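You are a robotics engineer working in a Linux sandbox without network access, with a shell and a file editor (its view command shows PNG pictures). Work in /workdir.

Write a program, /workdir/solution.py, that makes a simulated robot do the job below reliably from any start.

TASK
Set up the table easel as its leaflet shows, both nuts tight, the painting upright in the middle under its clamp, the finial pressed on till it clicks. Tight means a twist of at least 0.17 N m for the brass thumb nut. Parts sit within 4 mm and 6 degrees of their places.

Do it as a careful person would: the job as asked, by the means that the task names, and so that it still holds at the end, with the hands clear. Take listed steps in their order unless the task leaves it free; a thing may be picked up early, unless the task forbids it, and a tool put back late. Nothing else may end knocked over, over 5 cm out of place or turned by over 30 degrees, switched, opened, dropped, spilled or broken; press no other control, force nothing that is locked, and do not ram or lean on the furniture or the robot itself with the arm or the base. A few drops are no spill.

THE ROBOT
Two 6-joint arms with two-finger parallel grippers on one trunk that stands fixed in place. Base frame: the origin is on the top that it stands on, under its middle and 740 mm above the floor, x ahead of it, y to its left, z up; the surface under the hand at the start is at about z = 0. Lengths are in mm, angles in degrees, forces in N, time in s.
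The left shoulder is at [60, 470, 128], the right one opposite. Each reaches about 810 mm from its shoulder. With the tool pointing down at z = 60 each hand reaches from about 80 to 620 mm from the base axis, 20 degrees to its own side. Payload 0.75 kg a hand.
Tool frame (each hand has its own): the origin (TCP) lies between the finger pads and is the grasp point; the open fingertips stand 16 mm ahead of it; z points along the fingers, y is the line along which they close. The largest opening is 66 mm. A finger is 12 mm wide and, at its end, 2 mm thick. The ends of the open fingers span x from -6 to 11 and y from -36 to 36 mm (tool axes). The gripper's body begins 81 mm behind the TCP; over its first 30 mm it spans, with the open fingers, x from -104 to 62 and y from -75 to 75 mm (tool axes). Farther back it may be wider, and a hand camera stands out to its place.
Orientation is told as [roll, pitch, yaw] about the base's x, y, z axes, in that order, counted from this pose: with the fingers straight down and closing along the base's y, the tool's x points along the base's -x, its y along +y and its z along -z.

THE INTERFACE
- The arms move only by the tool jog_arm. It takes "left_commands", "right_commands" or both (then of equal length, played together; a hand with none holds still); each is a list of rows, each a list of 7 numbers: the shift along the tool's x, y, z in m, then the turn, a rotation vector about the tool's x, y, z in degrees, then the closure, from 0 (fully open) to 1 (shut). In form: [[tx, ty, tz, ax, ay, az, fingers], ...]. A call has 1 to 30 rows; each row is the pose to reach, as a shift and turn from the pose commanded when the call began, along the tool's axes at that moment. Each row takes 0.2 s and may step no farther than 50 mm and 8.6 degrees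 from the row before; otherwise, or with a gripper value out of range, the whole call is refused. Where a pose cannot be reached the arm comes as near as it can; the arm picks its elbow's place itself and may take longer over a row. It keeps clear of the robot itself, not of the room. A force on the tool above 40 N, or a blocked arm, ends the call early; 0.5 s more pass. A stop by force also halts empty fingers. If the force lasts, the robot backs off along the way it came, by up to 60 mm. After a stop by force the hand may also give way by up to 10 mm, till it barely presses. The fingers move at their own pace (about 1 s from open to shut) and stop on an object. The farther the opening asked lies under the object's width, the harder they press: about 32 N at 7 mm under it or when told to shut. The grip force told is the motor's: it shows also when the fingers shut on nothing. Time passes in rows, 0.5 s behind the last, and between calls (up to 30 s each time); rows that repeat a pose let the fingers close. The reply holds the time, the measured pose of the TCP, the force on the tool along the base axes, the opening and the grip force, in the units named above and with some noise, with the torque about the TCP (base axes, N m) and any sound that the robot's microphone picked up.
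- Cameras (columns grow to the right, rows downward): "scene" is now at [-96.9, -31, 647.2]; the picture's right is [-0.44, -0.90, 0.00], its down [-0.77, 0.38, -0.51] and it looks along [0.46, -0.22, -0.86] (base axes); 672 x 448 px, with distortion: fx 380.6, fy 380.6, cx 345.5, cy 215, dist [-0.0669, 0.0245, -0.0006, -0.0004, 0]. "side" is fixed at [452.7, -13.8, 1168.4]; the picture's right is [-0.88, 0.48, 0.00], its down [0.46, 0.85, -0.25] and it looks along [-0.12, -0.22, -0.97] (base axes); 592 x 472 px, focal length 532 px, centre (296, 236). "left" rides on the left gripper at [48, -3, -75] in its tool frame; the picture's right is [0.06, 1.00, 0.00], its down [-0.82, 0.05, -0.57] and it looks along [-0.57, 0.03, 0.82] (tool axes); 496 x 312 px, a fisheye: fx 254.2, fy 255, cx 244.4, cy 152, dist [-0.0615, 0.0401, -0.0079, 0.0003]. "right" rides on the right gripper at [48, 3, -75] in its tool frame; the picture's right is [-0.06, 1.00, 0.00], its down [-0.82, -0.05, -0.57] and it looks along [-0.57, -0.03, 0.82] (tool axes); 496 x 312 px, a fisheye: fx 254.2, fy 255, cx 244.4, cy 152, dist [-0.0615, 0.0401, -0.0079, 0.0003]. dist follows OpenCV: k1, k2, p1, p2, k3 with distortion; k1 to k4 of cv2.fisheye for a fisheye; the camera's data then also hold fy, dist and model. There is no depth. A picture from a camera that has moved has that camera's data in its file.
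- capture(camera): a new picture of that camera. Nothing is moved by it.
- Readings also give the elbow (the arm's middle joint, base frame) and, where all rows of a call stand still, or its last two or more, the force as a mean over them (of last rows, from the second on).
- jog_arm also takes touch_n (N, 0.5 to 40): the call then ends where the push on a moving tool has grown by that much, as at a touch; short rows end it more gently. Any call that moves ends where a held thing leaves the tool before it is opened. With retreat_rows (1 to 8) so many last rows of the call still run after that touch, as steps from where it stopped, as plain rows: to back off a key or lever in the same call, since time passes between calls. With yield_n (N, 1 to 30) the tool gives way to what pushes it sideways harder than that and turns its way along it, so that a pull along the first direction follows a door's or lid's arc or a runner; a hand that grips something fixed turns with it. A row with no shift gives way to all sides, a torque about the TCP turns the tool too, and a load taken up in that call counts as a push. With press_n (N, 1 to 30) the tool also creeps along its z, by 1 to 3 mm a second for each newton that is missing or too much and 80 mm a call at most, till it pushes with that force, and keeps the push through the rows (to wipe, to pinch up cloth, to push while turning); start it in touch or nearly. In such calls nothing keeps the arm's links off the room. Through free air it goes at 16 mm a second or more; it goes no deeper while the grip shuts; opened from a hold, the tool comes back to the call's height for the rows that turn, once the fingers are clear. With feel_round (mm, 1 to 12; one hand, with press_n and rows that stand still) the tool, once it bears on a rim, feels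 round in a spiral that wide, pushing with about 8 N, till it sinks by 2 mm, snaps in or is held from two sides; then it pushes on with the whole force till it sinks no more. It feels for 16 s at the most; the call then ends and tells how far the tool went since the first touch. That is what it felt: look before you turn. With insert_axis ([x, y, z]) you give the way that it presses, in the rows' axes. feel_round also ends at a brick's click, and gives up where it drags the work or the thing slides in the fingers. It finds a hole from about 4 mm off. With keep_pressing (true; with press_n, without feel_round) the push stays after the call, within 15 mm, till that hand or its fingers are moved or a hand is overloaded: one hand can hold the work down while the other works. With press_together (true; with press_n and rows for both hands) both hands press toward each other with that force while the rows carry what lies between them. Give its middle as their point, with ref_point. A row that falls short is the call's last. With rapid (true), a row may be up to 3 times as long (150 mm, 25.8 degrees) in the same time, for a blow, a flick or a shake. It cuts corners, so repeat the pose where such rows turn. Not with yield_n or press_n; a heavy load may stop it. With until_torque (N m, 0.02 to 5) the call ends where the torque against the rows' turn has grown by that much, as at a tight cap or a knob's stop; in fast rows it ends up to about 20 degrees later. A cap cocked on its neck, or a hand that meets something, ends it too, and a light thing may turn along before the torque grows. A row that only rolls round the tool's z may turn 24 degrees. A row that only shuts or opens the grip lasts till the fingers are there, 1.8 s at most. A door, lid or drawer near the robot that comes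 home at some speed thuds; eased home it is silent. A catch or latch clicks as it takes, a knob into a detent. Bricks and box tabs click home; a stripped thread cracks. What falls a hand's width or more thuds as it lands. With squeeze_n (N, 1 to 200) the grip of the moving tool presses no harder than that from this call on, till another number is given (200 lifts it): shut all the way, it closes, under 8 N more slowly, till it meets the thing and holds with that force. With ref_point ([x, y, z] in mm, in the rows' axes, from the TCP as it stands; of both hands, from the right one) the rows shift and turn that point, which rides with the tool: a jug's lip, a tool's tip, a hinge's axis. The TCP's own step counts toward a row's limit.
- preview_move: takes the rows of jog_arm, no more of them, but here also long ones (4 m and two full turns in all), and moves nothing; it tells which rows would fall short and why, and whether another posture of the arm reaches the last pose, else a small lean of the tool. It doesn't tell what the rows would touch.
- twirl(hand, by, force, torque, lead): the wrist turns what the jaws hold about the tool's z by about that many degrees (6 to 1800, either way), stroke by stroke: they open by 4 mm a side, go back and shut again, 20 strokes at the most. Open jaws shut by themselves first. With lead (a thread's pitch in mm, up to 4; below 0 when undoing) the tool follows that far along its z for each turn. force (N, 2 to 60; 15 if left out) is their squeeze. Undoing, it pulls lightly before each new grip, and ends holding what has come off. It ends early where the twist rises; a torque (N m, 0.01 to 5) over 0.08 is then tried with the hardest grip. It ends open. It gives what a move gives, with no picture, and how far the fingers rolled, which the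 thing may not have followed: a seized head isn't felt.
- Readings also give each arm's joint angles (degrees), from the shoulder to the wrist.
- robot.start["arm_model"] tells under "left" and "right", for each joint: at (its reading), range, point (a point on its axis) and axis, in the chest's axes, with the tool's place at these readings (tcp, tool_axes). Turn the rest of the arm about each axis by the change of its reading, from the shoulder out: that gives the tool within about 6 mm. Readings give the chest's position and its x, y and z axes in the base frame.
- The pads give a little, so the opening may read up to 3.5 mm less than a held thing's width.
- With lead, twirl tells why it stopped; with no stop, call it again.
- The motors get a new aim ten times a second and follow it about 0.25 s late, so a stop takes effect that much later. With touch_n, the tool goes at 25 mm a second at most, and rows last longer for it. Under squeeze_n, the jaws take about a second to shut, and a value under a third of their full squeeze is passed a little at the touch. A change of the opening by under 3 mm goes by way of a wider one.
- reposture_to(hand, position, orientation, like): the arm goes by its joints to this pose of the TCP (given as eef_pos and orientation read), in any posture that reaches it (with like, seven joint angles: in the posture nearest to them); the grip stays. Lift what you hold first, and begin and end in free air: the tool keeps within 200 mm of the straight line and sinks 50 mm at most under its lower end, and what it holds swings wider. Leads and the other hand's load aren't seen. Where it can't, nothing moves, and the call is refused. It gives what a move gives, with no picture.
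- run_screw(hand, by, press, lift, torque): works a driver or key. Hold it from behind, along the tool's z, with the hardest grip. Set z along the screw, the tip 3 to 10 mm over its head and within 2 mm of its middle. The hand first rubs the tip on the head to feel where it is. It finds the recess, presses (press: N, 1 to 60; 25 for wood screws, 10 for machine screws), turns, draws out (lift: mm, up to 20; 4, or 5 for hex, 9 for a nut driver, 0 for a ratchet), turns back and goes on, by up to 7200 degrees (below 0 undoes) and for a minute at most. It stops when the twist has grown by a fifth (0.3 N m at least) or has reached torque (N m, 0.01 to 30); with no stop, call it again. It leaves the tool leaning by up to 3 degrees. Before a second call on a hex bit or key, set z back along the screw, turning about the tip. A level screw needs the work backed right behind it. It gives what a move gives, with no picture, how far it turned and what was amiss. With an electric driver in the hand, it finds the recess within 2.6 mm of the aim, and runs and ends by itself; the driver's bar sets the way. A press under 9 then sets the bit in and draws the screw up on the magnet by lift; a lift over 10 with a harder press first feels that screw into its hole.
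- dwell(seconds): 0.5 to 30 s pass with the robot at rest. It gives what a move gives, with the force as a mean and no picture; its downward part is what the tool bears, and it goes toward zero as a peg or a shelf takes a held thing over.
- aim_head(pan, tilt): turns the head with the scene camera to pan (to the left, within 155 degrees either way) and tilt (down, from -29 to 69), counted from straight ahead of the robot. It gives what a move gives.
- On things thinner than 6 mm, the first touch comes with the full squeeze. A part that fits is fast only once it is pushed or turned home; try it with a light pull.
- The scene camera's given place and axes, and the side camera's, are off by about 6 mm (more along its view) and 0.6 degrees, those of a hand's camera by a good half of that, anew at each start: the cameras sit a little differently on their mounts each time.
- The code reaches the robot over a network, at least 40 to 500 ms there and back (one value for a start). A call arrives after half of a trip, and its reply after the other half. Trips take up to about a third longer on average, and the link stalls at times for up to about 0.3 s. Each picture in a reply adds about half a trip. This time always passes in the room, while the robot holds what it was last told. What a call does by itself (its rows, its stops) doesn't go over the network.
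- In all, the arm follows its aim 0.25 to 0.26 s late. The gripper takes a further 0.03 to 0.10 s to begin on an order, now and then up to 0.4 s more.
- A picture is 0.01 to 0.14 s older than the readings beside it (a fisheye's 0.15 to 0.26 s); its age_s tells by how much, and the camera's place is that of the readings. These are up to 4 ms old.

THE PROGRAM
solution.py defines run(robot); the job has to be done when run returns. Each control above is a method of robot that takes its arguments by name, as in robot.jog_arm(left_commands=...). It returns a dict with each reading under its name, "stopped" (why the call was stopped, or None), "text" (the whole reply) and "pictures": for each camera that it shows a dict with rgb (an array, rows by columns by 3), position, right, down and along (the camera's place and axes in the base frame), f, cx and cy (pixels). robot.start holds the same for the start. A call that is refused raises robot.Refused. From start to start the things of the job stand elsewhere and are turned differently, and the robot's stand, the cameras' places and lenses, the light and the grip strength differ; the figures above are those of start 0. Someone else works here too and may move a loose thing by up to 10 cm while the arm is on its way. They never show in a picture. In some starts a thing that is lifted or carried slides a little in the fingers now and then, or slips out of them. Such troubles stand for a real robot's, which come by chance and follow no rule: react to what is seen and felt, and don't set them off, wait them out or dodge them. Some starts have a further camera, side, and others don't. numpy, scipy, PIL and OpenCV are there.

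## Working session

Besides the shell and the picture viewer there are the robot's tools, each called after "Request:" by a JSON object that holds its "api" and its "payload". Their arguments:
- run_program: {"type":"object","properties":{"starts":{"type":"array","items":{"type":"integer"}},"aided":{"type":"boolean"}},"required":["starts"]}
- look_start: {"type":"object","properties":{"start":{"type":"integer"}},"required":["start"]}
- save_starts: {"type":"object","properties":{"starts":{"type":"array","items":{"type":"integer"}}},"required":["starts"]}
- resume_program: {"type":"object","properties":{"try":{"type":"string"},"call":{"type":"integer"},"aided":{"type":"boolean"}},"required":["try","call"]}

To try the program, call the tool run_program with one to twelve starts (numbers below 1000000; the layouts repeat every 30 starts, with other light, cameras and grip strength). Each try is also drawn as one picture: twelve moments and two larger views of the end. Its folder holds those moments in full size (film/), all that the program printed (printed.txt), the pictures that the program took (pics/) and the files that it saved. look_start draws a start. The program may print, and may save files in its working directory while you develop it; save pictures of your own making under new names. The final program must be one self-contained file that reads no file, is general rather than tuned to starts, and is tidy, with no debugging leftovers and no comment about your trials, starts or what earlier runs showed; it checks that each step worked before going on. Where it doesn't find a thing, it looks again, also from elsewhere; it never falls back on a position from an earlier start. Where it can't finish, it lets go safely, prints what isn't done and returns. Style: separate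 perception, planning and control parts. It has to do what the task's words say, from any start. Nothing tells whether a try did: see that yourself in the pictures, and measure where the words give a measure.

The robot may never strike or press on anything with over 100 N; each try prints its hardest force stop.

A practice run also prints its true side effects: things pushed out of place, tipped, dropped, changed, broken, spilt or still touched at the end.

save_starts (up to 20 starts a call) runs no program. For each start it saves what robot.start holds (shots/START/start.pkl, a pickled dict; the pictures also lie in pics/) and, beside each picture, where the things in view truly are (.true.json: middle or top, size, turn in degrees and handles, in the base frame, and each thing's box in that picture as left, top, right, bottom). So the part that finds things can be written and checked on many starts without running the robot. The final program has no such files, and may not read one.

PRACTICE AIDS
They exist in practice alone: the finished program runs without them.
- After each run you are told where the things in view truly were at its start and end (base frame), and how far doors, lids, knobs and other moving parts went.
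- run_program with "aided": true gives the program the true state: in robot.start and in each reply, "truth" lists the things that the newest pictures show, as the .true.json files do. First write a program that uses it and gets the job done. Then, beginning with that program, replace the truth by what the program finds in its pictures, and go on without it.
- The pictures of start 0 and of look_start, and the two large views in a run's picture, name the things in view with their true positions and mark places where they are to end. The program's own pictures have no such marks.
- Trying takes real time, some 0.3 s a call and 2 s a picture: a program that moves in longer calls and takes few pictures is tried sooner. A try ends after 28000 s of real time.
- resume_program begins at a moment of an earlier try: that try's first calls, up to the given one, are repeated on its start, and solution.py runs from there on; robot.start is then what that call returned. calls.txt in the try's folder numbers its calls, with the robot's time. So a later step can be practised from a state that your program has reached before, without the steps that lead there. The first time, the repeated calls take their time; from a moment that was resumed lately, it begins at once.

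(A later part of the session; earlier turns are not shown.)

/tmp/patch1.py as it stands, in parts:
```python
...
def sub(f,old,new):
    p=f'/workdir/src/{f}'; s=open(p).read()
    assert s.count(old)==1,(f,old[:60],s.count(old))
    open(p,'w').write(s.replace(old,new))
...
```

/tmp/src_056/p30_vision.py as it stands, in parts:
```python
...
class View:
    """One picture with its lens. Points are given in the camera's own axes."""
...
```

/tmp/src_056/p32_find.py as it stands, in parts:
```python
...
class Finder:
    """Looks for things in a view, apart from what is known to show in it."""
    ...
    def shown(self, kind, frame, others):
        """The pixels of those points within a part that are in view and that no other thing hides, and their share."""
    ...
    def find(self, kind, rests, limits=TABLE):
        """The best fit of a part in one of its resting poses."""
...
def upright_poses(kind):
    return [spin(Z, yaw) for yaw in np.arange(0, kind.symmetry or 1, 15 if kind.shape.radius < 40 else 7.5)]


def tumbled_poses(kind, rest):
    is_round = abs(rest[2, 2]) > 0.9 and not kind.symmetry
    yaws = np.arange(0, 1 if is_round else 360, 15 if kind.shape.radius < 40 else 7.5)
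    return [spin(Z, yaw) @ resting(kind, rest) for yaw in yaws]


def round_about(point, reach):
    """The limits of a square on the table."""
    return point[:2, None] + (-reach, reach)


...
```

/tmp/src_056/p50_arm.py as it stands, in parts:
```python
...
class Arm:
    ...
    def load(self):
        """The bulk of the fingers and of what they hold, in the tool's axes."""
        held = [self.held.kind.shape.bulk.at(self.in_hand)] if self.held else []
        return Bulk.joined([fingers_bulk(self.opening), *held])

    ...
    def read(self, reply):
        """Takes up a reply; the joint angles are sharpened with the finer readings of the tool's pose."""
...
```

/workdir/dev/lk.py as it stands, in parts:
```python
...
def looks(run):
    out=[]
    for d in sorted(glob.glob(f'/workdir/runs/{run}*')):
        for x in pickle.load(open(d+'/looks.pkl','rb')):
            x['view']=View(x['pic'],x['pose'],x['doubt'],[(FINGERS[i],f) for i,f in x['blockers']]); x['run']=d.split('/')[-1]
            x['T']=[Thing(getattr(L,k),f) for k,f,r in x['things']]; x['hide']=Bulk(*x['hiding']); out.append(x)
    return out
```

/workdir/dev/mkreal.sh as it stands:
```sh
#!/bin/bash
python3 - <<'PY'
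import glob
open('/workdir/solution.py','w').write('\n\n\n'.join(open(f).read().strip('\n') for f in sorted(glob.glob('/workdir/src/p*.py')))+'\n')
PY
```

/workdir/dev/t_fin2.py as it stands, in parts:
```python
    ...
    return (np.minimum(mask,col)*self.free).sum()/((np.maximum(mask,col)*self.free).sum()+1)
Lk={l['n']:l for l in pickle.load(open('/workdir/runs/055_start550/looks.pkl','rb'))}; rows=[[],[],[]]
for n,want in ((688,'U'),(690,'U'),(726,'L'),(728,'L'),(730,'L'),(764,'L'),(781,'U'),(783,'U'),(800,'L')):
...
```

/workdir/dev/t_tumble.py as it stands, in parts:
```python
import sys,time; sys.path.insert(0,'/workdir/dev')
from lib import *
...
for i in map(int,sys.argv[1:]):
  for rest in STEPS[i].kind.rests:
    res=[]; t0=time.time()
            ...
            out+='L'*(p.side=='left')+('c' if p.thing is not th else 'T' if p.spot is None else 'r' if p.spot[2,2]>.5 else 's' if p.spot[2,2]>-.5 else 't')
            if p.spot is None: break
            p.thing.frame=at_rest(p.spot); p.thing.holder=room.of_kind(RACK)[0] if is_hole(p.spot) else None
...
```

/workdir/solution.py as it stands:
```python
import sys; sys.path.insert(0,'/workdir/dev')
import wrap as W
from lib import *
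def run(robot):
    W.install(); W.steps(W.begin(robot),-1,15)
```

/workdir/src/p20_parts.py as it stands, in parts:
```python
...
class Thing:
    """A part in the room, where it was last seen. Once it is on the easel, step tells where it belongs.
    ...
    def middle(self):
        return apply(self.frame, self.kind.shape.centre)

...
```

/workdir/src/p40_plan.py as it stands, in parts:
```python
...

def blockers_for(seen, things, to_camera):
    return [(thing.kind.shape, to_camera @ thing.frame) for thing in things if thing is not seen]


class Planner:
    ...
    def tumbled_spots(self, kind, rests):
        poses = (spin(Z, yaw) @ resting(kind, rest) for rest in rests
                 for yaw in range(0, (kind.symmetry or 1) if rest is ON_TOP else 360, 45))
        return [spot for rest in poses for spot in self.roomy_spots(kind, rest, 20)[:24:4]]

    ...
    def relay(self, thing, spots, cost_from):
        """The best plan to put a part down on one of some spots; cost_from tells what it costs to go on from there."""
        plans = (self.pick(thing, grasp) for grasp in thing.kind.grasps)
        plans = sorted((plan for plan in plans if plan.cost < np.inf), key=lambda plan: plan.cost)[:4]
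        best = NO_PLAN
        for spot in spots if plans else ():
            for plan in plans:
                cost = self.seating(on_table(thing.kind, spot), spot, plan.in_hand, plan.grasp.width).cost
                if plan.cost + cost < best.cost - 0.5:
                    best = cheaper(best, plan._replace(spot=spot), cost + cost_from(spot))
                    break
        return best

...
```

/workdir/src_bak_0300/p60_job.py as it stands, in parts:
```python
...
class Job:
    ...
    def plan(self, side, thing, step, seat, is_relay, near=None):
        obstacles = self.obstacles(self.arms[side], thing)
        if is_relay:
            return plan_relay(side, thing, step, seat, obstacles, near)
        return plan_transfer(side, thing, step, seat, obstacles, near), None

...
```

```bash
cd /workdir && python3 - <<'EOF'
exec(open('/tmp/patch1.py').read())
sub('p40_plan.py','''        plans = sorted((plan for plan in plans if plan.cost < np.inf), key=lambda plan: plan.cost)[:4]
''','''        plans = sorted((plan for plan in plans if plan.cost < np.inf), key=lambda plan: plan.cost)
        plans = plans[:4] if thing.frame[2, 2] > 0.5 else plans
''')
EOF
sed -i "s/^            if p.spot is None: break/            if os.environ.get('V'): print(s,round(p.cost,1),p.side,'tilt %.0f'%angle_between(p.tool[:3,2],-Z),th.middle.round(),None if p.spot is None else p.spot[:3,3].round())\n&/; s/^import sys,time;/import os,sys,time;/" dev/t_tumble.py
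V=1 python3 dev/t_tumble.py 7  > /tmp/o1.txt 2>&1 &
python3 dev/t_tumble.py 10 > /tmp/o2.txt 2>&1; wait; tail -17 /tmp/o1.txt; cat /tmp/o2.txt
```

```text
right nut front ['T', 'sT', 'sT', 'T', 'sT'] 33s
0 28.8 right tilt 40 [ 194. -515.    7.] [145. -95.  12.]
0 9.0 right tilt 50 [150. -90.  12.] None
4 30.8 right tilt 40 [ 276. -482.    7.] [145. -65.  12.]
4 11.1 right tilt 50 [150. -60.  12.] None
7 77.3 right tilt 20 [ 247. -459.    7.] [150. -60.  14.]
7 27.2 left tilt 40 [150. -60.   7.] [155. -85.  12.]
7 7.1 right tilt 50 [150. -90.  12.] None
13 78.0 right tilt 0 [ 244. -397.    7.] [ 420. -210.   14.]
13 75.5 right tilt 0 [ 420. -210.    7.] [ 420. -210.   14.]
13 75.5 right tilt 0 [ 420. -210.    7.] [ 420. -210.   14.]
13 75.5 right tilt 0 [ 420. -210.    7.] [ 420. -210.   14.]
13 75.5 right tilt 0 [ 420. -210.    7.] [ 420. -210.   14.]
13 75.5 right tilt 0 [ 420. -210.    7.] [ 420. -210.   14.]
22 32.5 right tilt 50 [ 269. -541.    7.] [155. -85.  12.]
22 6.8 right tilt 50 [150. -90.  12.] None
right nut top ['sT', 'sT', 'tLsT', 'tttttt', 'sT'] 113s
clamp top ['LsrT', 'LsrT', 'LsrT', 'LsrT', 'LsrT'] 42s
clamp front ['LrT', 'LrT', 'LrT', 'LrT', 'LrT'] 18s
clamp back ['X', 'LsrT', 'LsrT', 'LrT', 'LrT'] 39s
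clamp right ['LsrT', 'LrT', 'LsrT', 'LsLrT', 'LrT'] 25s
clamp left ['LrT', 'LsrT', 'LrT', 'LrT', 'LrT'] 17s
```

```bash
cd /workdir && sed -i 's/self.roomy_spots(kind, rest, 20)\[:24:4\]/self.roomy_spots(kind, rest, 20)[:48:4]/' src/p40_plan.py; cat dev/mkm.sh; python3 dev/t_tumble.py 7 > /tmp/o1.txt 2>&1 & 
cat > /tmp/t1.py <<'EOF'
import sys; sys.path.insert(0,'/workdir/dev')
import lib as L
from lib import *
import pickle,glob
res=[]
for run in sorted(glob.glob('/workdir/runs/056_*')):
    seen=0
    for lk in pickle.load(open(run+'/looks.pkl','rb')):
        if not lk['blockers']: continue
        things=[Thing(getattr(L,k),fr) for k,fr,r in lk['things']]
        for th in things:
            if th.kind is not NUT or th.middle[2]>20 or np.linalg.norm(lk['pose'][:3,3]-th.middle)>200: continue
            v=View(lk['pic'],lk['pose'],lk['doubt'],[(FINGERS[i],b) for i,b in lk['blockers']]); F=Finder(v)
            if F.shown(NUT,th.frame,[t for t in things if t is not th])[1]<.8: continue
            lim=round_about(th.middle,25); fs=[F.find(NUT,upright_poses(NUT),lim)]+[F.find(NUT,tumbled_poses(NUT,r),lim) for r in NUT.rests]
            most=max(x.edges for x in fs)+1; sc=[x.merit+.5*x.edges/most for x in fs]
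            if max(sc)>1.3: res.append((round(float(sc[0]-max(sc[1:])),2),run[-3:],lk['n']))
print(len(res),sorted(res)[:14],np.median([r[0] for r in res]))
EOF
python3 /tmp/t1.py; wait; cat /tmp/o1.txt
```

```text
#!/bin/bash
# mkm.sh FROM TO RUN... : dev solution resuming from the checkpoint whose arm reading matches robot.start
F=$1; T=$2; shift 2
cat > /workdir/solution.py <<EOT
import sys; sys.path.insert(0,'/workdir/dev')
import wrap as W
from lib import *
def run(robot):
    W.install(); job=W.load_matching(robot,"$*".split()); W.steps(job,job.next,job.next+$T-$F)
EOT
for r in "$@"; do echo $r $(grep "checkpoint $F\$" /workdir/runs/$r/log.txt); done
62 [(-0.25, '623', 336), (-0.17, '623', 334), (0.18, '604', 316), (0.23, '610', 228), (0.24, '611', 361), (0.26, '610', 230), (0.28, '601', 357), (0.3, '608', 217), (0.3, '621', 216), (0.3, '625', 239), (0.3, '629', 280), (0.31, '601', 342), (0.32, '601', 359), (0.33, '607', 315)] 0.435
right nut front ['T', 'sT', 'sT', 'T', 'sT'] 57s
right nut top ['sT', 'sT', 'tLsT', 'tttttt', 'sT'] 183s
```

```bash
cd /workdir && sed -i 's/self.roomy_spots(kind, rest, 20)\[:48:4\]/self.roomy_spots(kind, rest, 20)[:24:4]/' src/p40_plan.py; dev/mkm.sh 7 8 056_start623 056_start608
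```

```text
056_start623 [330 579s] == checkpoint 7
056_start608 [304 530s] == checkpoint 7
```

Request:
{"api": "resume_program", "payload": {"try": "056_start623", "call": 330}}

```text
start 623: the program ran to its end; ended at 874 s after 147 calls; force stops 0; side effects: none; picture: runs/057_start623/film.png
truly, at the start (base frame, mm): easel base middle [256.0, -171.0, 28.0], turned -82.0 degrees; easel post middle [239.0, -358.0, 84.0], turned -93.0 degrees; square collar middle [388.0, -10.0, 11.0], turned -115.0 degrees; easel post middle [294.0, -361.0, 84.0], turned -93.0 degrees; square collar middle [389.0, 82.0, 11.0], turned -60.0 degrees; canvas ledge middle [214.0, 72.0, 8.0], turned -91.0 degrees; head rail middle [285.0, 36.0, 7.0], turned -89.0 degrees; easel mast middle [349.0, -363.0, 106.0], turned -93.0 degrees; tulip painting middle [520.0, 45.0, 83.0], turned -104.0 degrees; canvas clamp middle [413.0, 163.0, 10.0], turned -75.0 degrees; water dipper middle [402.0, -459.0, 19.0], turned -96.0 degrees; short round brush middle [144.0, -354.0, 70.0], turned -93.0 degrees; short round brush middle [189.0, -356.0, 70.0], turned -93.0 degrees; brass thumb nut middle [209.0, -477.0, 7.0], turned -13.0 degrees; brass thumb nut middle [344.0, -477.0, 7.0], turned -9.0 degrees; wooden finial middle [430.0, -324.0, 11.0], turned 23.0 degrees
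truly, at the end (base frame, mm): easel base middle [256.0, -171.0, 28.0], turned -82.0 degrees; easel post middle [281.0, -117.0, 105.0], turned 8.0 degrees; square collar middle [288.0, -217.0, 63.0], turned -172.0 degrees; easel post middle [295.0, -216.0, 105.0], turned -83.0 degrees; square collar middle [273.0, -118.0, 63.0], turned -82.0 degrees; canvas ledge middle [273.0, -169.0, 83.0], turned -82.0 degrees; head rail middle [298.0, -165.0, 162.0], turned -82.0 degrees; easel mast middle [349.0, -363.0, 106.0], turned -93.0 degrees; tulip painting middle [520.0, 45.0, 83.0], turned -104.0 degrees; canvas clamp middle [413.0, 163.0, 10.0], turned -75.0 degrees; water dipper middle [408.0, -466.0, 19.0], turned -112.0 degrees; short round brush middle [144.0, -354.0, 70.0], turned -93.0 degrees; short round brush middle [189.0, -356.0, 70.0], turned -93.0 degrees; brass thumb nut middle [293.0, -115.0, 176.0], turned -124.0 degrees; brass thumb nut middle [308.0, -214.0, 176.0], turned -131.0 degrees; wooden finial middle [430.0, -324.0, 11.0], turned 23.0 degrees
cpu 49
```

```bash
cd /workdir; grep -v "  fit \|confirm" runs/057_start623/log.txt | cut -c1-130 | head -80
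```

```text
[330 580s] loaded 2.8 /workdir/runs/056_start623/ck_7.pkl
[330 580s] == checkpoint 7
[330 580s] STEP 7 right nut
[330 580s]  work nut [ 423. -414.   14.] right cost 77.9 tilt 180 w 23.5 open 41.5 relay [390. -60.  14.]
[332 590s]  work nut [ 425. -414.   14.] right cost 76.8 tilt 180 w 23.5 open 41.5 relay [ 420. -240.   14.]
[338 600s]  picked 22.7 q [  9.  15. 113.  -0.  52. -81.]
[346 615s]  work nut [ 420. -240.   14.] right cost 76.01 tilt 180 w 23.5 open 41.5 relay [ 420. -240.   14.]
[348 620s]  work nut [ 418. -241.   14.] right cost 76.05 tilt 180 w 23.5 open 41.5 relay [ 420. -240.   14.]
[357 635s]  picked 22.8 q [ 33.  23.  99.  -0.  58. -27.]
[365 646s]  work nut [ 420. -240.   14.] right cost 76.14 tilt 180 w 23.5 open 41.5 relay [ 420. -240.   14.]
[367 651s]  work nut [ 418. -241.   14.] right cost 35.26 tilt 130 w 23.5 open 41.5 relay [ 420. -233.   12.]
[374 668s]  picked 22.4 q [  11.   26.  112.   62.   60. -129.]
[386 690s]  work nut [ 420. -233.   12.] right cost 20.5 tilt -50 w 23.5 open 41.5 relay [270.  30.   0.]
[389 708s]  work nut [ 416. -231.   12.] right cost 11.46 tilt 40 w 23.5 open 41.5 
[396 734s]  picked 22.7 q [  10.   27.  110.   61.   64. -111.]
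[401 747s]  brought; release 0.0 q [ 65.  -2. 101. -30.  83. -93.]
[405 752s]      push -4.0 -> [ 0.4 -0.2 -3.4] F [0. 2. 1.]
[406 754s]      push -6.5 -> [ 0.6  0.5 -7.3] F [0. 1. 2.]
[407 754s]    SLIPPED [ 0.7  1.6 -0.6 -1.1  4.5  1.2]
[411 761s]  SEATED 0.61 -0.48 6.31
[417 772s]  picked 21.8 q [ 44.   8.  88.   5.  95. -70.]
[425 785s]   regrip [ 0.7 -1.   6.1]
[432 798s]   regrip [ 0.5 -1.5  6.2]
[439 810s]   regrip [ 0.9 -2.2  6.2]
[446 822s]   regrip [ 0.3 -1.8  5.2]
[452 833s]   regrip [-0.2 -1.4  4. ]
[459 845s]   regrip [-0.2 -1.3  3.3]
[465 856s]   regrip [ 0.3 -1.4  2.2]
[466 860s]    reply jog_arm stopped in row 12 (right hand): the torque grew by the amount asked; the commanded pose is now the mea
[467 860s]   twist 0.16 58.41
[468 861s]   twist 0.21 61.4
[469 862s]   twist 0.22 64.26
[470 863s]   twist 0.30 67.0
[471 864s]   twist 0.35 69.9
[472 865s]   twist -0.13 70.1
[477 874s]  SEATED 0.75 -0.47 0.23
[477 874s] == checkpoint 8
[477 874s] DONE 8
```

```bash
cd /workdir && sed -i 's/if rest is ON_TOP else 360, 45))/if rest is ON_TOP else 360, 20))/' src/p40_plan.py && sed -i 's/for rest in STEPS\[i\].kind.rests:/for rest in [r for r in STEPS[i].kind.rests if os.environ.get("R","") in RN[id(r)]]:/' dev/t_tumble.py && (R=top V=1 python3 dev/t_tumble.py 7 > /tmp/o1.txt 2>&1 &  python3 dev/t_plan.py 1 5 6 8 13 24 26 | tr '\n' ';'; wait; cat /tmp/o1.txt)
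```

```text
1 nut(R)(narrow):15.4/40 10s;5  9s;6  5s;8  4s;13 col(narrow):10.0/28 5s;24  5s;26 red(R):10.0/0 pai:4.5/-20 10s;0 30.6 right tilt 40 [ 227. -482.    7.] [174. -64.  12.]
0 9.2 right tilt 50 [180. -60.  12.] None
4 27.5 right tilt 40 [ 245. -494.    7.] [156. -86.  12.]
4 6.2 right tilt 50 [150. -90.  12.] None
7 76.9 right tilt 0 [ 269. -464.    7.] [150. -60.  14.]
7 26.5 left tilt 40 [150. -60.   7.] [216. -56.  12.]
7 6.3 right tilt 50 [210. -60.  12.] None
13 76.3 right tilt 20 [ 226. -466.    7.] [ 390. -240.   14.]
13 76.2 right tilt 0 [ 390. -240.    7.] [ 420. -210.   14.]
13 75.5 right tilt 0 [ 420. -210.    7.] [ 420. -210.   14.]
13 75.5 right tilt 0 [ 420. -210.    7.] [ 420. -210.   14.]
13 75.5 right tilt 0 [ 420. -210.    7.] [ 420. -210.   14.]
13 75.5 right tilt 0 [ 420. -210.    7.] [ 420. -210.   14.]
22 33.3 right tilt 50 [ 267. -525.    7.] [156. -56.  12.]
22 7.5 right tilt 50 [150. -60.  12.] None
right nut top ['sT', 'sT', 'tLsT', 'tttttt', 'sT'] 197s
```

```bash
cd /workdir && cat src/p00_head.py src/p50_arm.py
```

```text
"""Sets up the table easel as its leaflet shows.

The file has these parts, in this order:
  models       geometry, the robot's build, and the kit's parts with the leaflet's steps;
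  perception   finds the parts in pictures by colour and edges, and calibrates an arm on the easel's base;
  planning     chooses the arm, the grasp, the viewpoints and the routes;
  control      moves the arms, fits each part by sight and feel, checks it, and recovers from setbacks.
"""
import collections
import contextlib
import functools
import itertools
import re

import cv2
import numpy as np
from scipy.optimize import least_squares
from scipy.spatial import ConvexHull
from scipy.spatial.transform import Rotation
# ----------------------------------------------------------------------------
# Control: one arm, led in joint space against its sag and friction
# ----------------------------------------------------------------------------
class Setback(Exception):
    """Something didn't go as planned; the step may be tried anew."""


class Interrupted(Setback):
    """A move was ended by the robot itself: a force, a block, or a held thing that left the fingers."""


class FellShort(Setback):
    """The hand didn't get to a pose, and has touched nothing."""


class Arm:
    """Joint angles and poses are the true ones here: the readings with the calibrated offsets added."""

    ROWS_PER_CALL = 30

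    def __init__(self, robot, side):
        self.robot, self.side = robot, side
        self.offsets, self.mount, self.is_calibrated = np.zeros(6), NOMINAL_MOUNT[side], False
        self.trim, self.barred = np.zeros((2, 6)), []
        self.closure, self.heard = 0.0, ""
        self.held = self.in_hand = self.as_taken = self.width = self.last_view = None
        self.read(robot.start)
        self.lose_aim()

    @property
    def joints(self):
        return self.reading + self.offsets

    @property
    def tool(self):
        return tool_at(self.side, self.joints)

    @property
    def load(self):
        """The bulk of the fingers and of what they hold, in the tool's axes."""
        held = [self.held.kind.shape.bulk.at(self.in_hand)] if self.held else []
        return Bulk.joined([fingers_bulk(self.opening), *held])

    @property
    def bulk(self):
        return Bulk.joined(arm_bulks(self.side, self.joints, self.load))

    @property
    def widest_opening(self):
        """How far the fingers stand apart at the most during the next move."""
        return max(self.opening, (1 - self.closure) * FULL_OPENING)

    @property
    def has_hold(self):
        """Whether the shut fingers stand as far apart as the part that they are to hold is wide."""
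        return -4.5 < self.opening - self.width < 2

    @property
    def has_clicked(self):
        return "snap" in self.heard or "click" in self.heard

    def read(self, reply):
        """Takes up a reply; the joint angles are sharpened with the finer readings of the tool's pose."""
        self.reply = reply
        self.heard += " ".join(line for line in reply["text"].splitlines() if line.startswith("heard"))
        angles = np.delete(reply[self.side + "_joint angles"], 2) * JOINT_SIGNS[self.side]
        rotation = Rotation.from_euler("xyz", reply[self.side + "_orientation"], degrees=True).as_matrix()
        told = pose(reply[self.side + "_eef_pos"], rotation @ POINTING_DOWN[:3, :3])
        rates = joint_rates(self.side, angles)
        miss = difference(told, tool_at(self.side, angles))
        self.reading = angles + np.linalg.solve(rates.T @ rates + 1.5 * np.eye(6), rates.T @ miss)
        self.opening, self.force = float(reply[self.side + "_opening"]), np.array(reply[self.side + "_force"])
        self.twist = -np.dot(reply[self.side + "_wrist_torque"], told[:3, 2])
        if self.held:
            self.held.frame = self.tool @ self.in_hand

    def hold(self, thing, in_hand):
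        self.held, self.in_hand, self.as_taken = thing, in_hand, in_hand

    def lose_aim(self):
        """Notes that the pose which the robot counts as commanded is known only roughly."""
        self.aim, self.knows_aim = tool_at(self.side, self.reading), False

    def regain_aim(self):
        """In free air, tells the robot anew to stand where it stands."""
        if not self.knows_aim:
            aim = self.aim_for(self.joints, np.zeros(6))
            angles = Rotation.from_matrix(aim[:3, :3] @ POINTING_DOWN[:3, :3].T).as_euler("xyz", degrees=True)
            like = np.insert(self.reading * JOINT_SIGNS[self.side], 2, 0)
            with contextlib.suppress(self.robot.Refused):
                self.read(self.robot.reposture_to(hand=self.side, position=aim[:3, 3].tolist(),
                                                  orientation=angles.tolist(), like=like.tolist()))
                self.aim, self.knows_aim = aim, True

    def commands(self, aims):
        twists = [to_twist(inverse(self.aim) @ aim) for aim in aims]
        return {self.side + "_commands": [[*map(float, twist[:3] / 1000), *map(float, twist[3:]), self.closure]
                                          for twist in twists]}

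    def leeway(self, joints, opening):
        """How far the hand is from the zone that the robot keeps it out of; less near poses that were barred before."""
        aim = self.aim_for(joints, np.zeros(6))
        lessons = (0.15 * np.linalg.norm(difference(aim, other) * (1, 1, 1, 2, 2, 2)) - gap - 4
                   for other, gap in self.barred)
        return guard_gap(self.side, aim, opening) + min([0, *lessons])

    def note_barred(self, reply, aims):
        """Takes up the first of some poses that the robot keeps the hand from, as its reply tells."""
        row = re.search(r"row (\d+): the arm would meet", reply["text"])
        if row:
            aim = aims[min(int(row[1]), len(aims)) - 1]
            self.barred.append((aim, min(guard_gap(self.side, aim, self.opening), 15)))

    def may_reach(self, start, end):
        """Whether the robot would let the tool go along a straight line nearby."""
        path = [joints_for(self.side, blend(start, end, share)) for share in np.linspace(0, 1, 16)]
        if any(joints is None for joints in path):
            return False
        aims = [self.aim_for(joints, np.zeros(6)) for joints in path]
        reply = self.robot.preview_move(**self.commands(aims))
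        self.note_barred(reply, aims)
        return "fall short" not in reply["text"]

    def jog(self, aims, **options):
        """Plays poses as the robot reckons them."""
        for first in range(0, len(aims), self.ROWS_PER_CALL):
            part = aims[first:first + self.ROWS_PER_CALL]
            self.read(self.robot.jog_arm(**self.commands(part), **options))
            self.note_barred(self.reply, part)
            self.aim = part[-1]
            if self.reply["stopped"]:
                self.lose_aim()
                raise Interrupted(self.reply["stopped"])
            if "out of reach" in self.reply["text"]:
                self.aim, self.knows_aim = self.aim_for(self.joints, np.zeros(6)), False

    def aim_for(self, joints, heading):
        sag, friction = sag_and_friction(self.side, joints)
        trim = self.trim[0] * (1 - heading) / 2 + self.trim[1] * (1 + heading) / 2
        return tool_at(self.side, joints - self.offsets - sag + friction * heading + trim)

    def follow(self, path, is_free=True):
        """Leads the joints through the path, a row for each; in free air it learns from where they end."""
        heading, aims = np.zeros(6), []
        for before, joints in zip([self.joints, *path], path):
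            heading = np.clip(heading + (joints - before) / 0.12, -1, 1)
            aims.append(self.aim_for(joints, heading))
        aims.append(self.aim_for(path[-1], 0.4 * heading))
        self.jog(within_row_limits(self.aim, aims))
        if is_free and self.knows_aim:
            miss = np.clip(path[-1] - self.joints, -0.5, 0.5)
            self.trim = np.clip(self.trim + 0.5 * miss * np.maximum([-heading, heading], 0.3), -1.2, 1.2)

    def move(self, *tools, pace=12.0, is_free=True):
        """Goes through the poses on straight lines, by pace mm a row."""
        path = []
        for start, end in zip([self.tool, *tools], tools):
            step = difference(end, start)
            count = int(max(np.linalg.norm(step[:3]), 4 * np.linalg.norm(step[3:])) / pace) + 1
            path += [joints_for(self.side, blend(start, end, (i + 1) / count)) for i in range(count)]
        if any(joints is None for joints in path):
            raise Setback("a move leads out of reach")
        self.follow(path, is_free)

    def travel(self, route, room_round=lambda joints: np.inf):
        """Goes through postures, starting and ending gently, and slowly where there is little room round the arm."""
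        marks = np.r_[0, np.cumsum([sweep(self.side, a, b) + 1e-3 for a, b in zip(route, route[1:])])]

        def posture_at(station):
            return np.array([np.interp(station, marks, joint) for joint in np.transpose(route)])

        station, path = 0.0, []
        while station < marks[-1]:
            gap = min(room_round(posture_at(station + ahead)) for ahead in (0, 25))
            pace = min(np.clip(2 * gap, 8, 40), 13 + station, 7 + (marks[-1] - station) / 2.2, marks[-1] / 2 + 0.1)
            station = min(station + pace, marks[marks > station][0])
            path.append(posture_at(station))
        self.follow(path)

    def miss(self, frame, in_hand=np.eye(4)):
        """By how much something that rides in the hand is off a frame, along that frame's axes."""
        return to_twist(inverse(frame) @ self.tool @ in_hand)

    def settle(self, frame, in_hand=np.eye(4), tolerance=0.4, pace=12.0):
        """Brings something that rides in the hand to a frame, closely so across that frame's z."""
        for _ in range(6):
            self.move(frame @ inverse(in_hand), pace=pace)
            miss = self.miss(frame, in_hand)
            if np.hypot(*miss[:2]) < tolerance and abs(miss[2]) < 1 + tolerance or not self.knows_aim:
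                break

    def push(self, line, height, mouth=np.eye(4), pace=1.7):
        """Moves a frame on the held part to a height on a line's z, maybe against something; tells where it got to."""
        self.move(line @ shift(z=height) @ inverse(self.in_hand @ mouth), pace=pace, is_free=False)
        return self.miss(line, self.in_hand @ mouth)

    def roll(self, angle, **options):
        """Turns the wrist alone."""
        count = int(abs(angle) / 23) + 1
        self.jog([self.aim @ spin(Z, angle * (i + 1) / count) for i in range(count)], **options)

    def set_opening(self, opening):
        """The fingers go there during the next move."""
        self.closure = float(np.clip(1 - opening / FULL_OPENING, 0, 1))

    def open_to(self, opening):
        self.set_opening(opening)
        self.jog([self.aim] * 2)

    def look(self):
        view = View(self.robot.capture(camera=self.side)["pictures"][self.side], self.tool @ self.mount, POSE_NOISE * 2,
                    finger_blockers(self.mount, self.opening))
        self.last_view = view
        return view


def within_row_limits(start, aims):
    """The poses, with others put between where a step is more than a row may take."""
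    result = []
    for before, aim in zip([start, *aims], aims):
        step = difference(aim, before)
        count = int(max(np.linalg.norm(step[:3]) / 46, np.linalg.norm(step[3:]) / 8)) + 1
        result += [blend(before, aim, (i + 1) / count) for i in range(count)]
    return result
```

```bash
cd /workdir && sed -i 's/if rest is ON_TOP else 360, 20))/if rest is ON_TOP else 360, 30))/' src/p40_plan.py; cat dev/t_plan.py dev/lib.py
```

```text
import sys,time; sys.path.insert(0,'/workdir/dev')
from lib import *
from truth import things_from_truth
class FA(Arm):
    def __init__(s,side,off): s.side,s.offsets,s.barred,s.held,s.reading,s.trim,s.opening,s.closure=side,off,[],None,PARKED-off,np.zeros((2,6)),66,0
rng=np.random.default_rng(int(os.environ.get('SEED',0))); N=float(os.environ.get('NOISE',0))
for s in map(int,sys.argv[1:]) if len(sys.argv)>1 else range(30):
    room=Room(); room.things=things_from_truth(C.truth(s)); base=room.of_kind(BASE)[0]; base.step=BASE_STEP; room.easel['base']=base; out=[]; t0=time.time()
    room.wall,room.wall_margin=lying(250,-598 if s%30 in (10,13,14,16,17,23,24,28) else -645,0),8
    arms={k:FA(k,N*rng.normal(size=6)*[.5,.5,.5,2.5,2.5,2.5]) for k in SIDES}
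    for st in STEPS:
        seat=seat_for(st,room.easel); th=None
        for _ in range(5):
            if not [t for t in room.of_kind(st.kind) if t.step is None]: out.append('?'); break
            p=choose_work(arms,room,st)
            if p.cost==np.inf: out.append('%s:NONE'%st.kind.name[:3]); th=[t for t in room.of_kind(st.kind) if t.step is None][0]; break
            g=p.grasp.tool; tilt=np.degrees(np.arctan2(g[2,0],-g[2,2])); th=p.thing; narrow=p.opening<min(p.grasp.width+10,66)
            if p.cost>7 and (st.kind not in (COLLAR,LEDGE) or p.cost>10) or p.side=='left' or narrow or p.spot is not None or st.kind in (PAINTING,NUT) and tilt<-14:
                if not(st.kind is CLAMP and p.cost<11): out.append('%s%s%s%s:%.1f/%d'%(th.kind.name[:3],'(L)'*(p.side=='left'),'(R)'*(p.spot is not None),'(narrow)'*narrow,p.cost,round(tilt)))
            if p.spot is None: break
            th.frame=at_rest(p.spot); th.holder=room.of_kind(RACK)[0] if p.spot[2,3]>3 else None
        if th is None: th=Thing(st.kind,seat); room.things.append(th)
        th.frame=seat; room.attach(th,st)
    print(s,' '.join(out),'%.0fs'%(time.time()-t0),flush=True)
import glob as _g, sys, os, pickle, json
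sys.path.insert(0,'/workdir/dev')
for _f in sorted(_g.glob('/workdir/src/p*.py')): exec(compile(open(_f).read(),_f,'exec'))
import cam as C
from plot import plot, grid
np.set_printoptions(suppress=True,linewidth=200,precision=3)
def edge_rates6(v,fr,P,nm): return np.einsum('ni,nij->nj',nm,pixel_rates(v,fr,P))
def V(run,n,side='right'):
    d=_g.glob(f'/workdir/runs/{run}*')[0]
    return View(C.loadpic(f'{d}/pics/{n:03d}_{side}.png'))
def overlay(view,items,k=2,box=None,blockers=(),flip=False,gamma=1.0,label=None):
    im=cv2.resize((255*(view.rgb[:,:,::-1]/255)**gamma).astype(np.uint8),None,fx=k,fy=k,interpolation=cv2.INTER_CUBIC)
    cols=[(255,0,0),(0,0,255),(0,160,0),(255,0,255),(0,255,255),(255,255,0)]
    for i,(sh,fr) in enumerate(items):
        P,T,_=visible_edges(view,sh,fr,list(blockers)+[it for j,it in enumerate(items) if j!=i])
        if len(P)==0: continue
        for u in (view.project(apply(fr,P))+0.5)*k-0.5: cv2.circle(im,(int(u[0]*16),int(u[1]*16)),14,cols[i%6],-1,cv2.LINE_AA,4)
    if box is not None:
        x,y,w,h=[int(v) for v in box]; x=int(np.clip(x,0,view.size[0]-w)); y=int(np.clip(y,0,view.size[1]-h)); im=im[y*k:(y+h)*k,x*k:(x+w)*k]
    im=np.ascontiguousarray(im[::-1,::-1] if flip else im)
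    if label: cv2.putText(im,label,(4,16),0,0.55,(0,0,255),2)
    return im
def around(view,fr,p,w,h):
    u=view.project(apply(fr,p)); return (u[0]-w/2,u[1]-h/2,w,h)
def refine(make,par,obs,iters=4,reach=2.0,fixed=(),psig=3.0,verbose=True):
    """Joint fit of shape parameters and per-picture poses. obs: list of dict(view,frame,blockers,guess,cov)."""
    names=[k for k in par if k not in fixed]; par=dict(par); p0=dict(par)
    for it in range(iters):
        sh=make(**par); alts=[make(**dict(par,**{k:par[k]+0.02})) for k in names]
        n=len(names); H=np.eye(n)/psig**2; g=np.array([p0[k]-par[k] for k in names])/psig**2
        for o in obs:
            f=fit_shape(o['view'],sh,o['guess'],o['cov'],o.get('blockers',()),o['frame'],reaches=(reach,reach,1.5)); o['frame']=fr=f.frame; o['fit']=f; v=o['view']
            P,T,_=visible_edges(v,sh,fr,o.get('blockers',()))
            if len(P)<8: continue
            px,nm=edge_pixels(v,fr,P,T); off,cl=find_edges(v,px,nm,reach); J=edge_rates6(v,fr,P,nm)
            from scipy.spatial import cKDTree
            eye=inverse(fr)[:3,3]; K=[]
            for a in alts:
                Q,TQ,_=a.edges(eye); d,i=cKDTree(np.c_[Q,2*abs(TQ)]).query(np.c_[P,2*abs(T)]); D=Q[i]-P; D-=T*(D*T).sum(1)[:,None]; D[np.linalg.norm(D,axis=1)>0.15]=0
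                K.append(((v.project(apply(fr,P+D))-px)*nm).sum(1)/0.02)
            K=np.array(K).T; w=cl/(1+(off/(0.4*reach))**2)**2
            A=J.T@(J*w[:,None])+np.linalg.inv(o['cov']); B=K.T@(J*w[:,None])
            H+=K.T@(K*w[:,None])-B@np.linalg.solve(A,B.T); g+=K.T@(w*off)-B@np.linalg.solve(A,J.T@(w*off)-np.linalg.solve(o['cov'],to_twist(inverse(o['guess'])@fr)))
        d=np.linalg.solve(H,g)
        for k,x in zip(names,d): par[k]+=x
    sd=np.sqrt(np.diag(np.linalg.inv(H)))
    if verbose: print('  '.join('%s=%.2f(%.2f)'%(k,par[k],s) for k,s in zip(names,sd)))
    return par
def wrapped(angle, period=360.0): return (angle + period / 2) % period - period / 2
```

```bash
cd /workdir && dev/mkreal.sh && rm -rf /tmp/src_058 && cp -r src /tmp/src_058 && awk 'length>120{print FILENAME": "FNR}' solution.py; python3 -m pyflakes solution.py 2>&1 | head -5; python3 - <<'EOF'
import re,collections,ast
s=open('/workdir/solution.py').read(); t=ast.parse(s)
names=[n.name for n in ast.walk(t) if isinstance(n,(ast.FunctionDef,ast.ClassDef))]+[x.id for n in t.body if isinstance(n,ast.Assign) for y in n.targets for x in ast.walk(y) if isinstance(x,ast.Name)]
c=collections.Counter(re.findall(r'\w+',s)); print([n for n in names if c[n]<2]); print(len(s.splitlines()))
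EOF
python3 -c "import solution"
```

```text
python3.13: No module named pyflakes
['run']
2755
```

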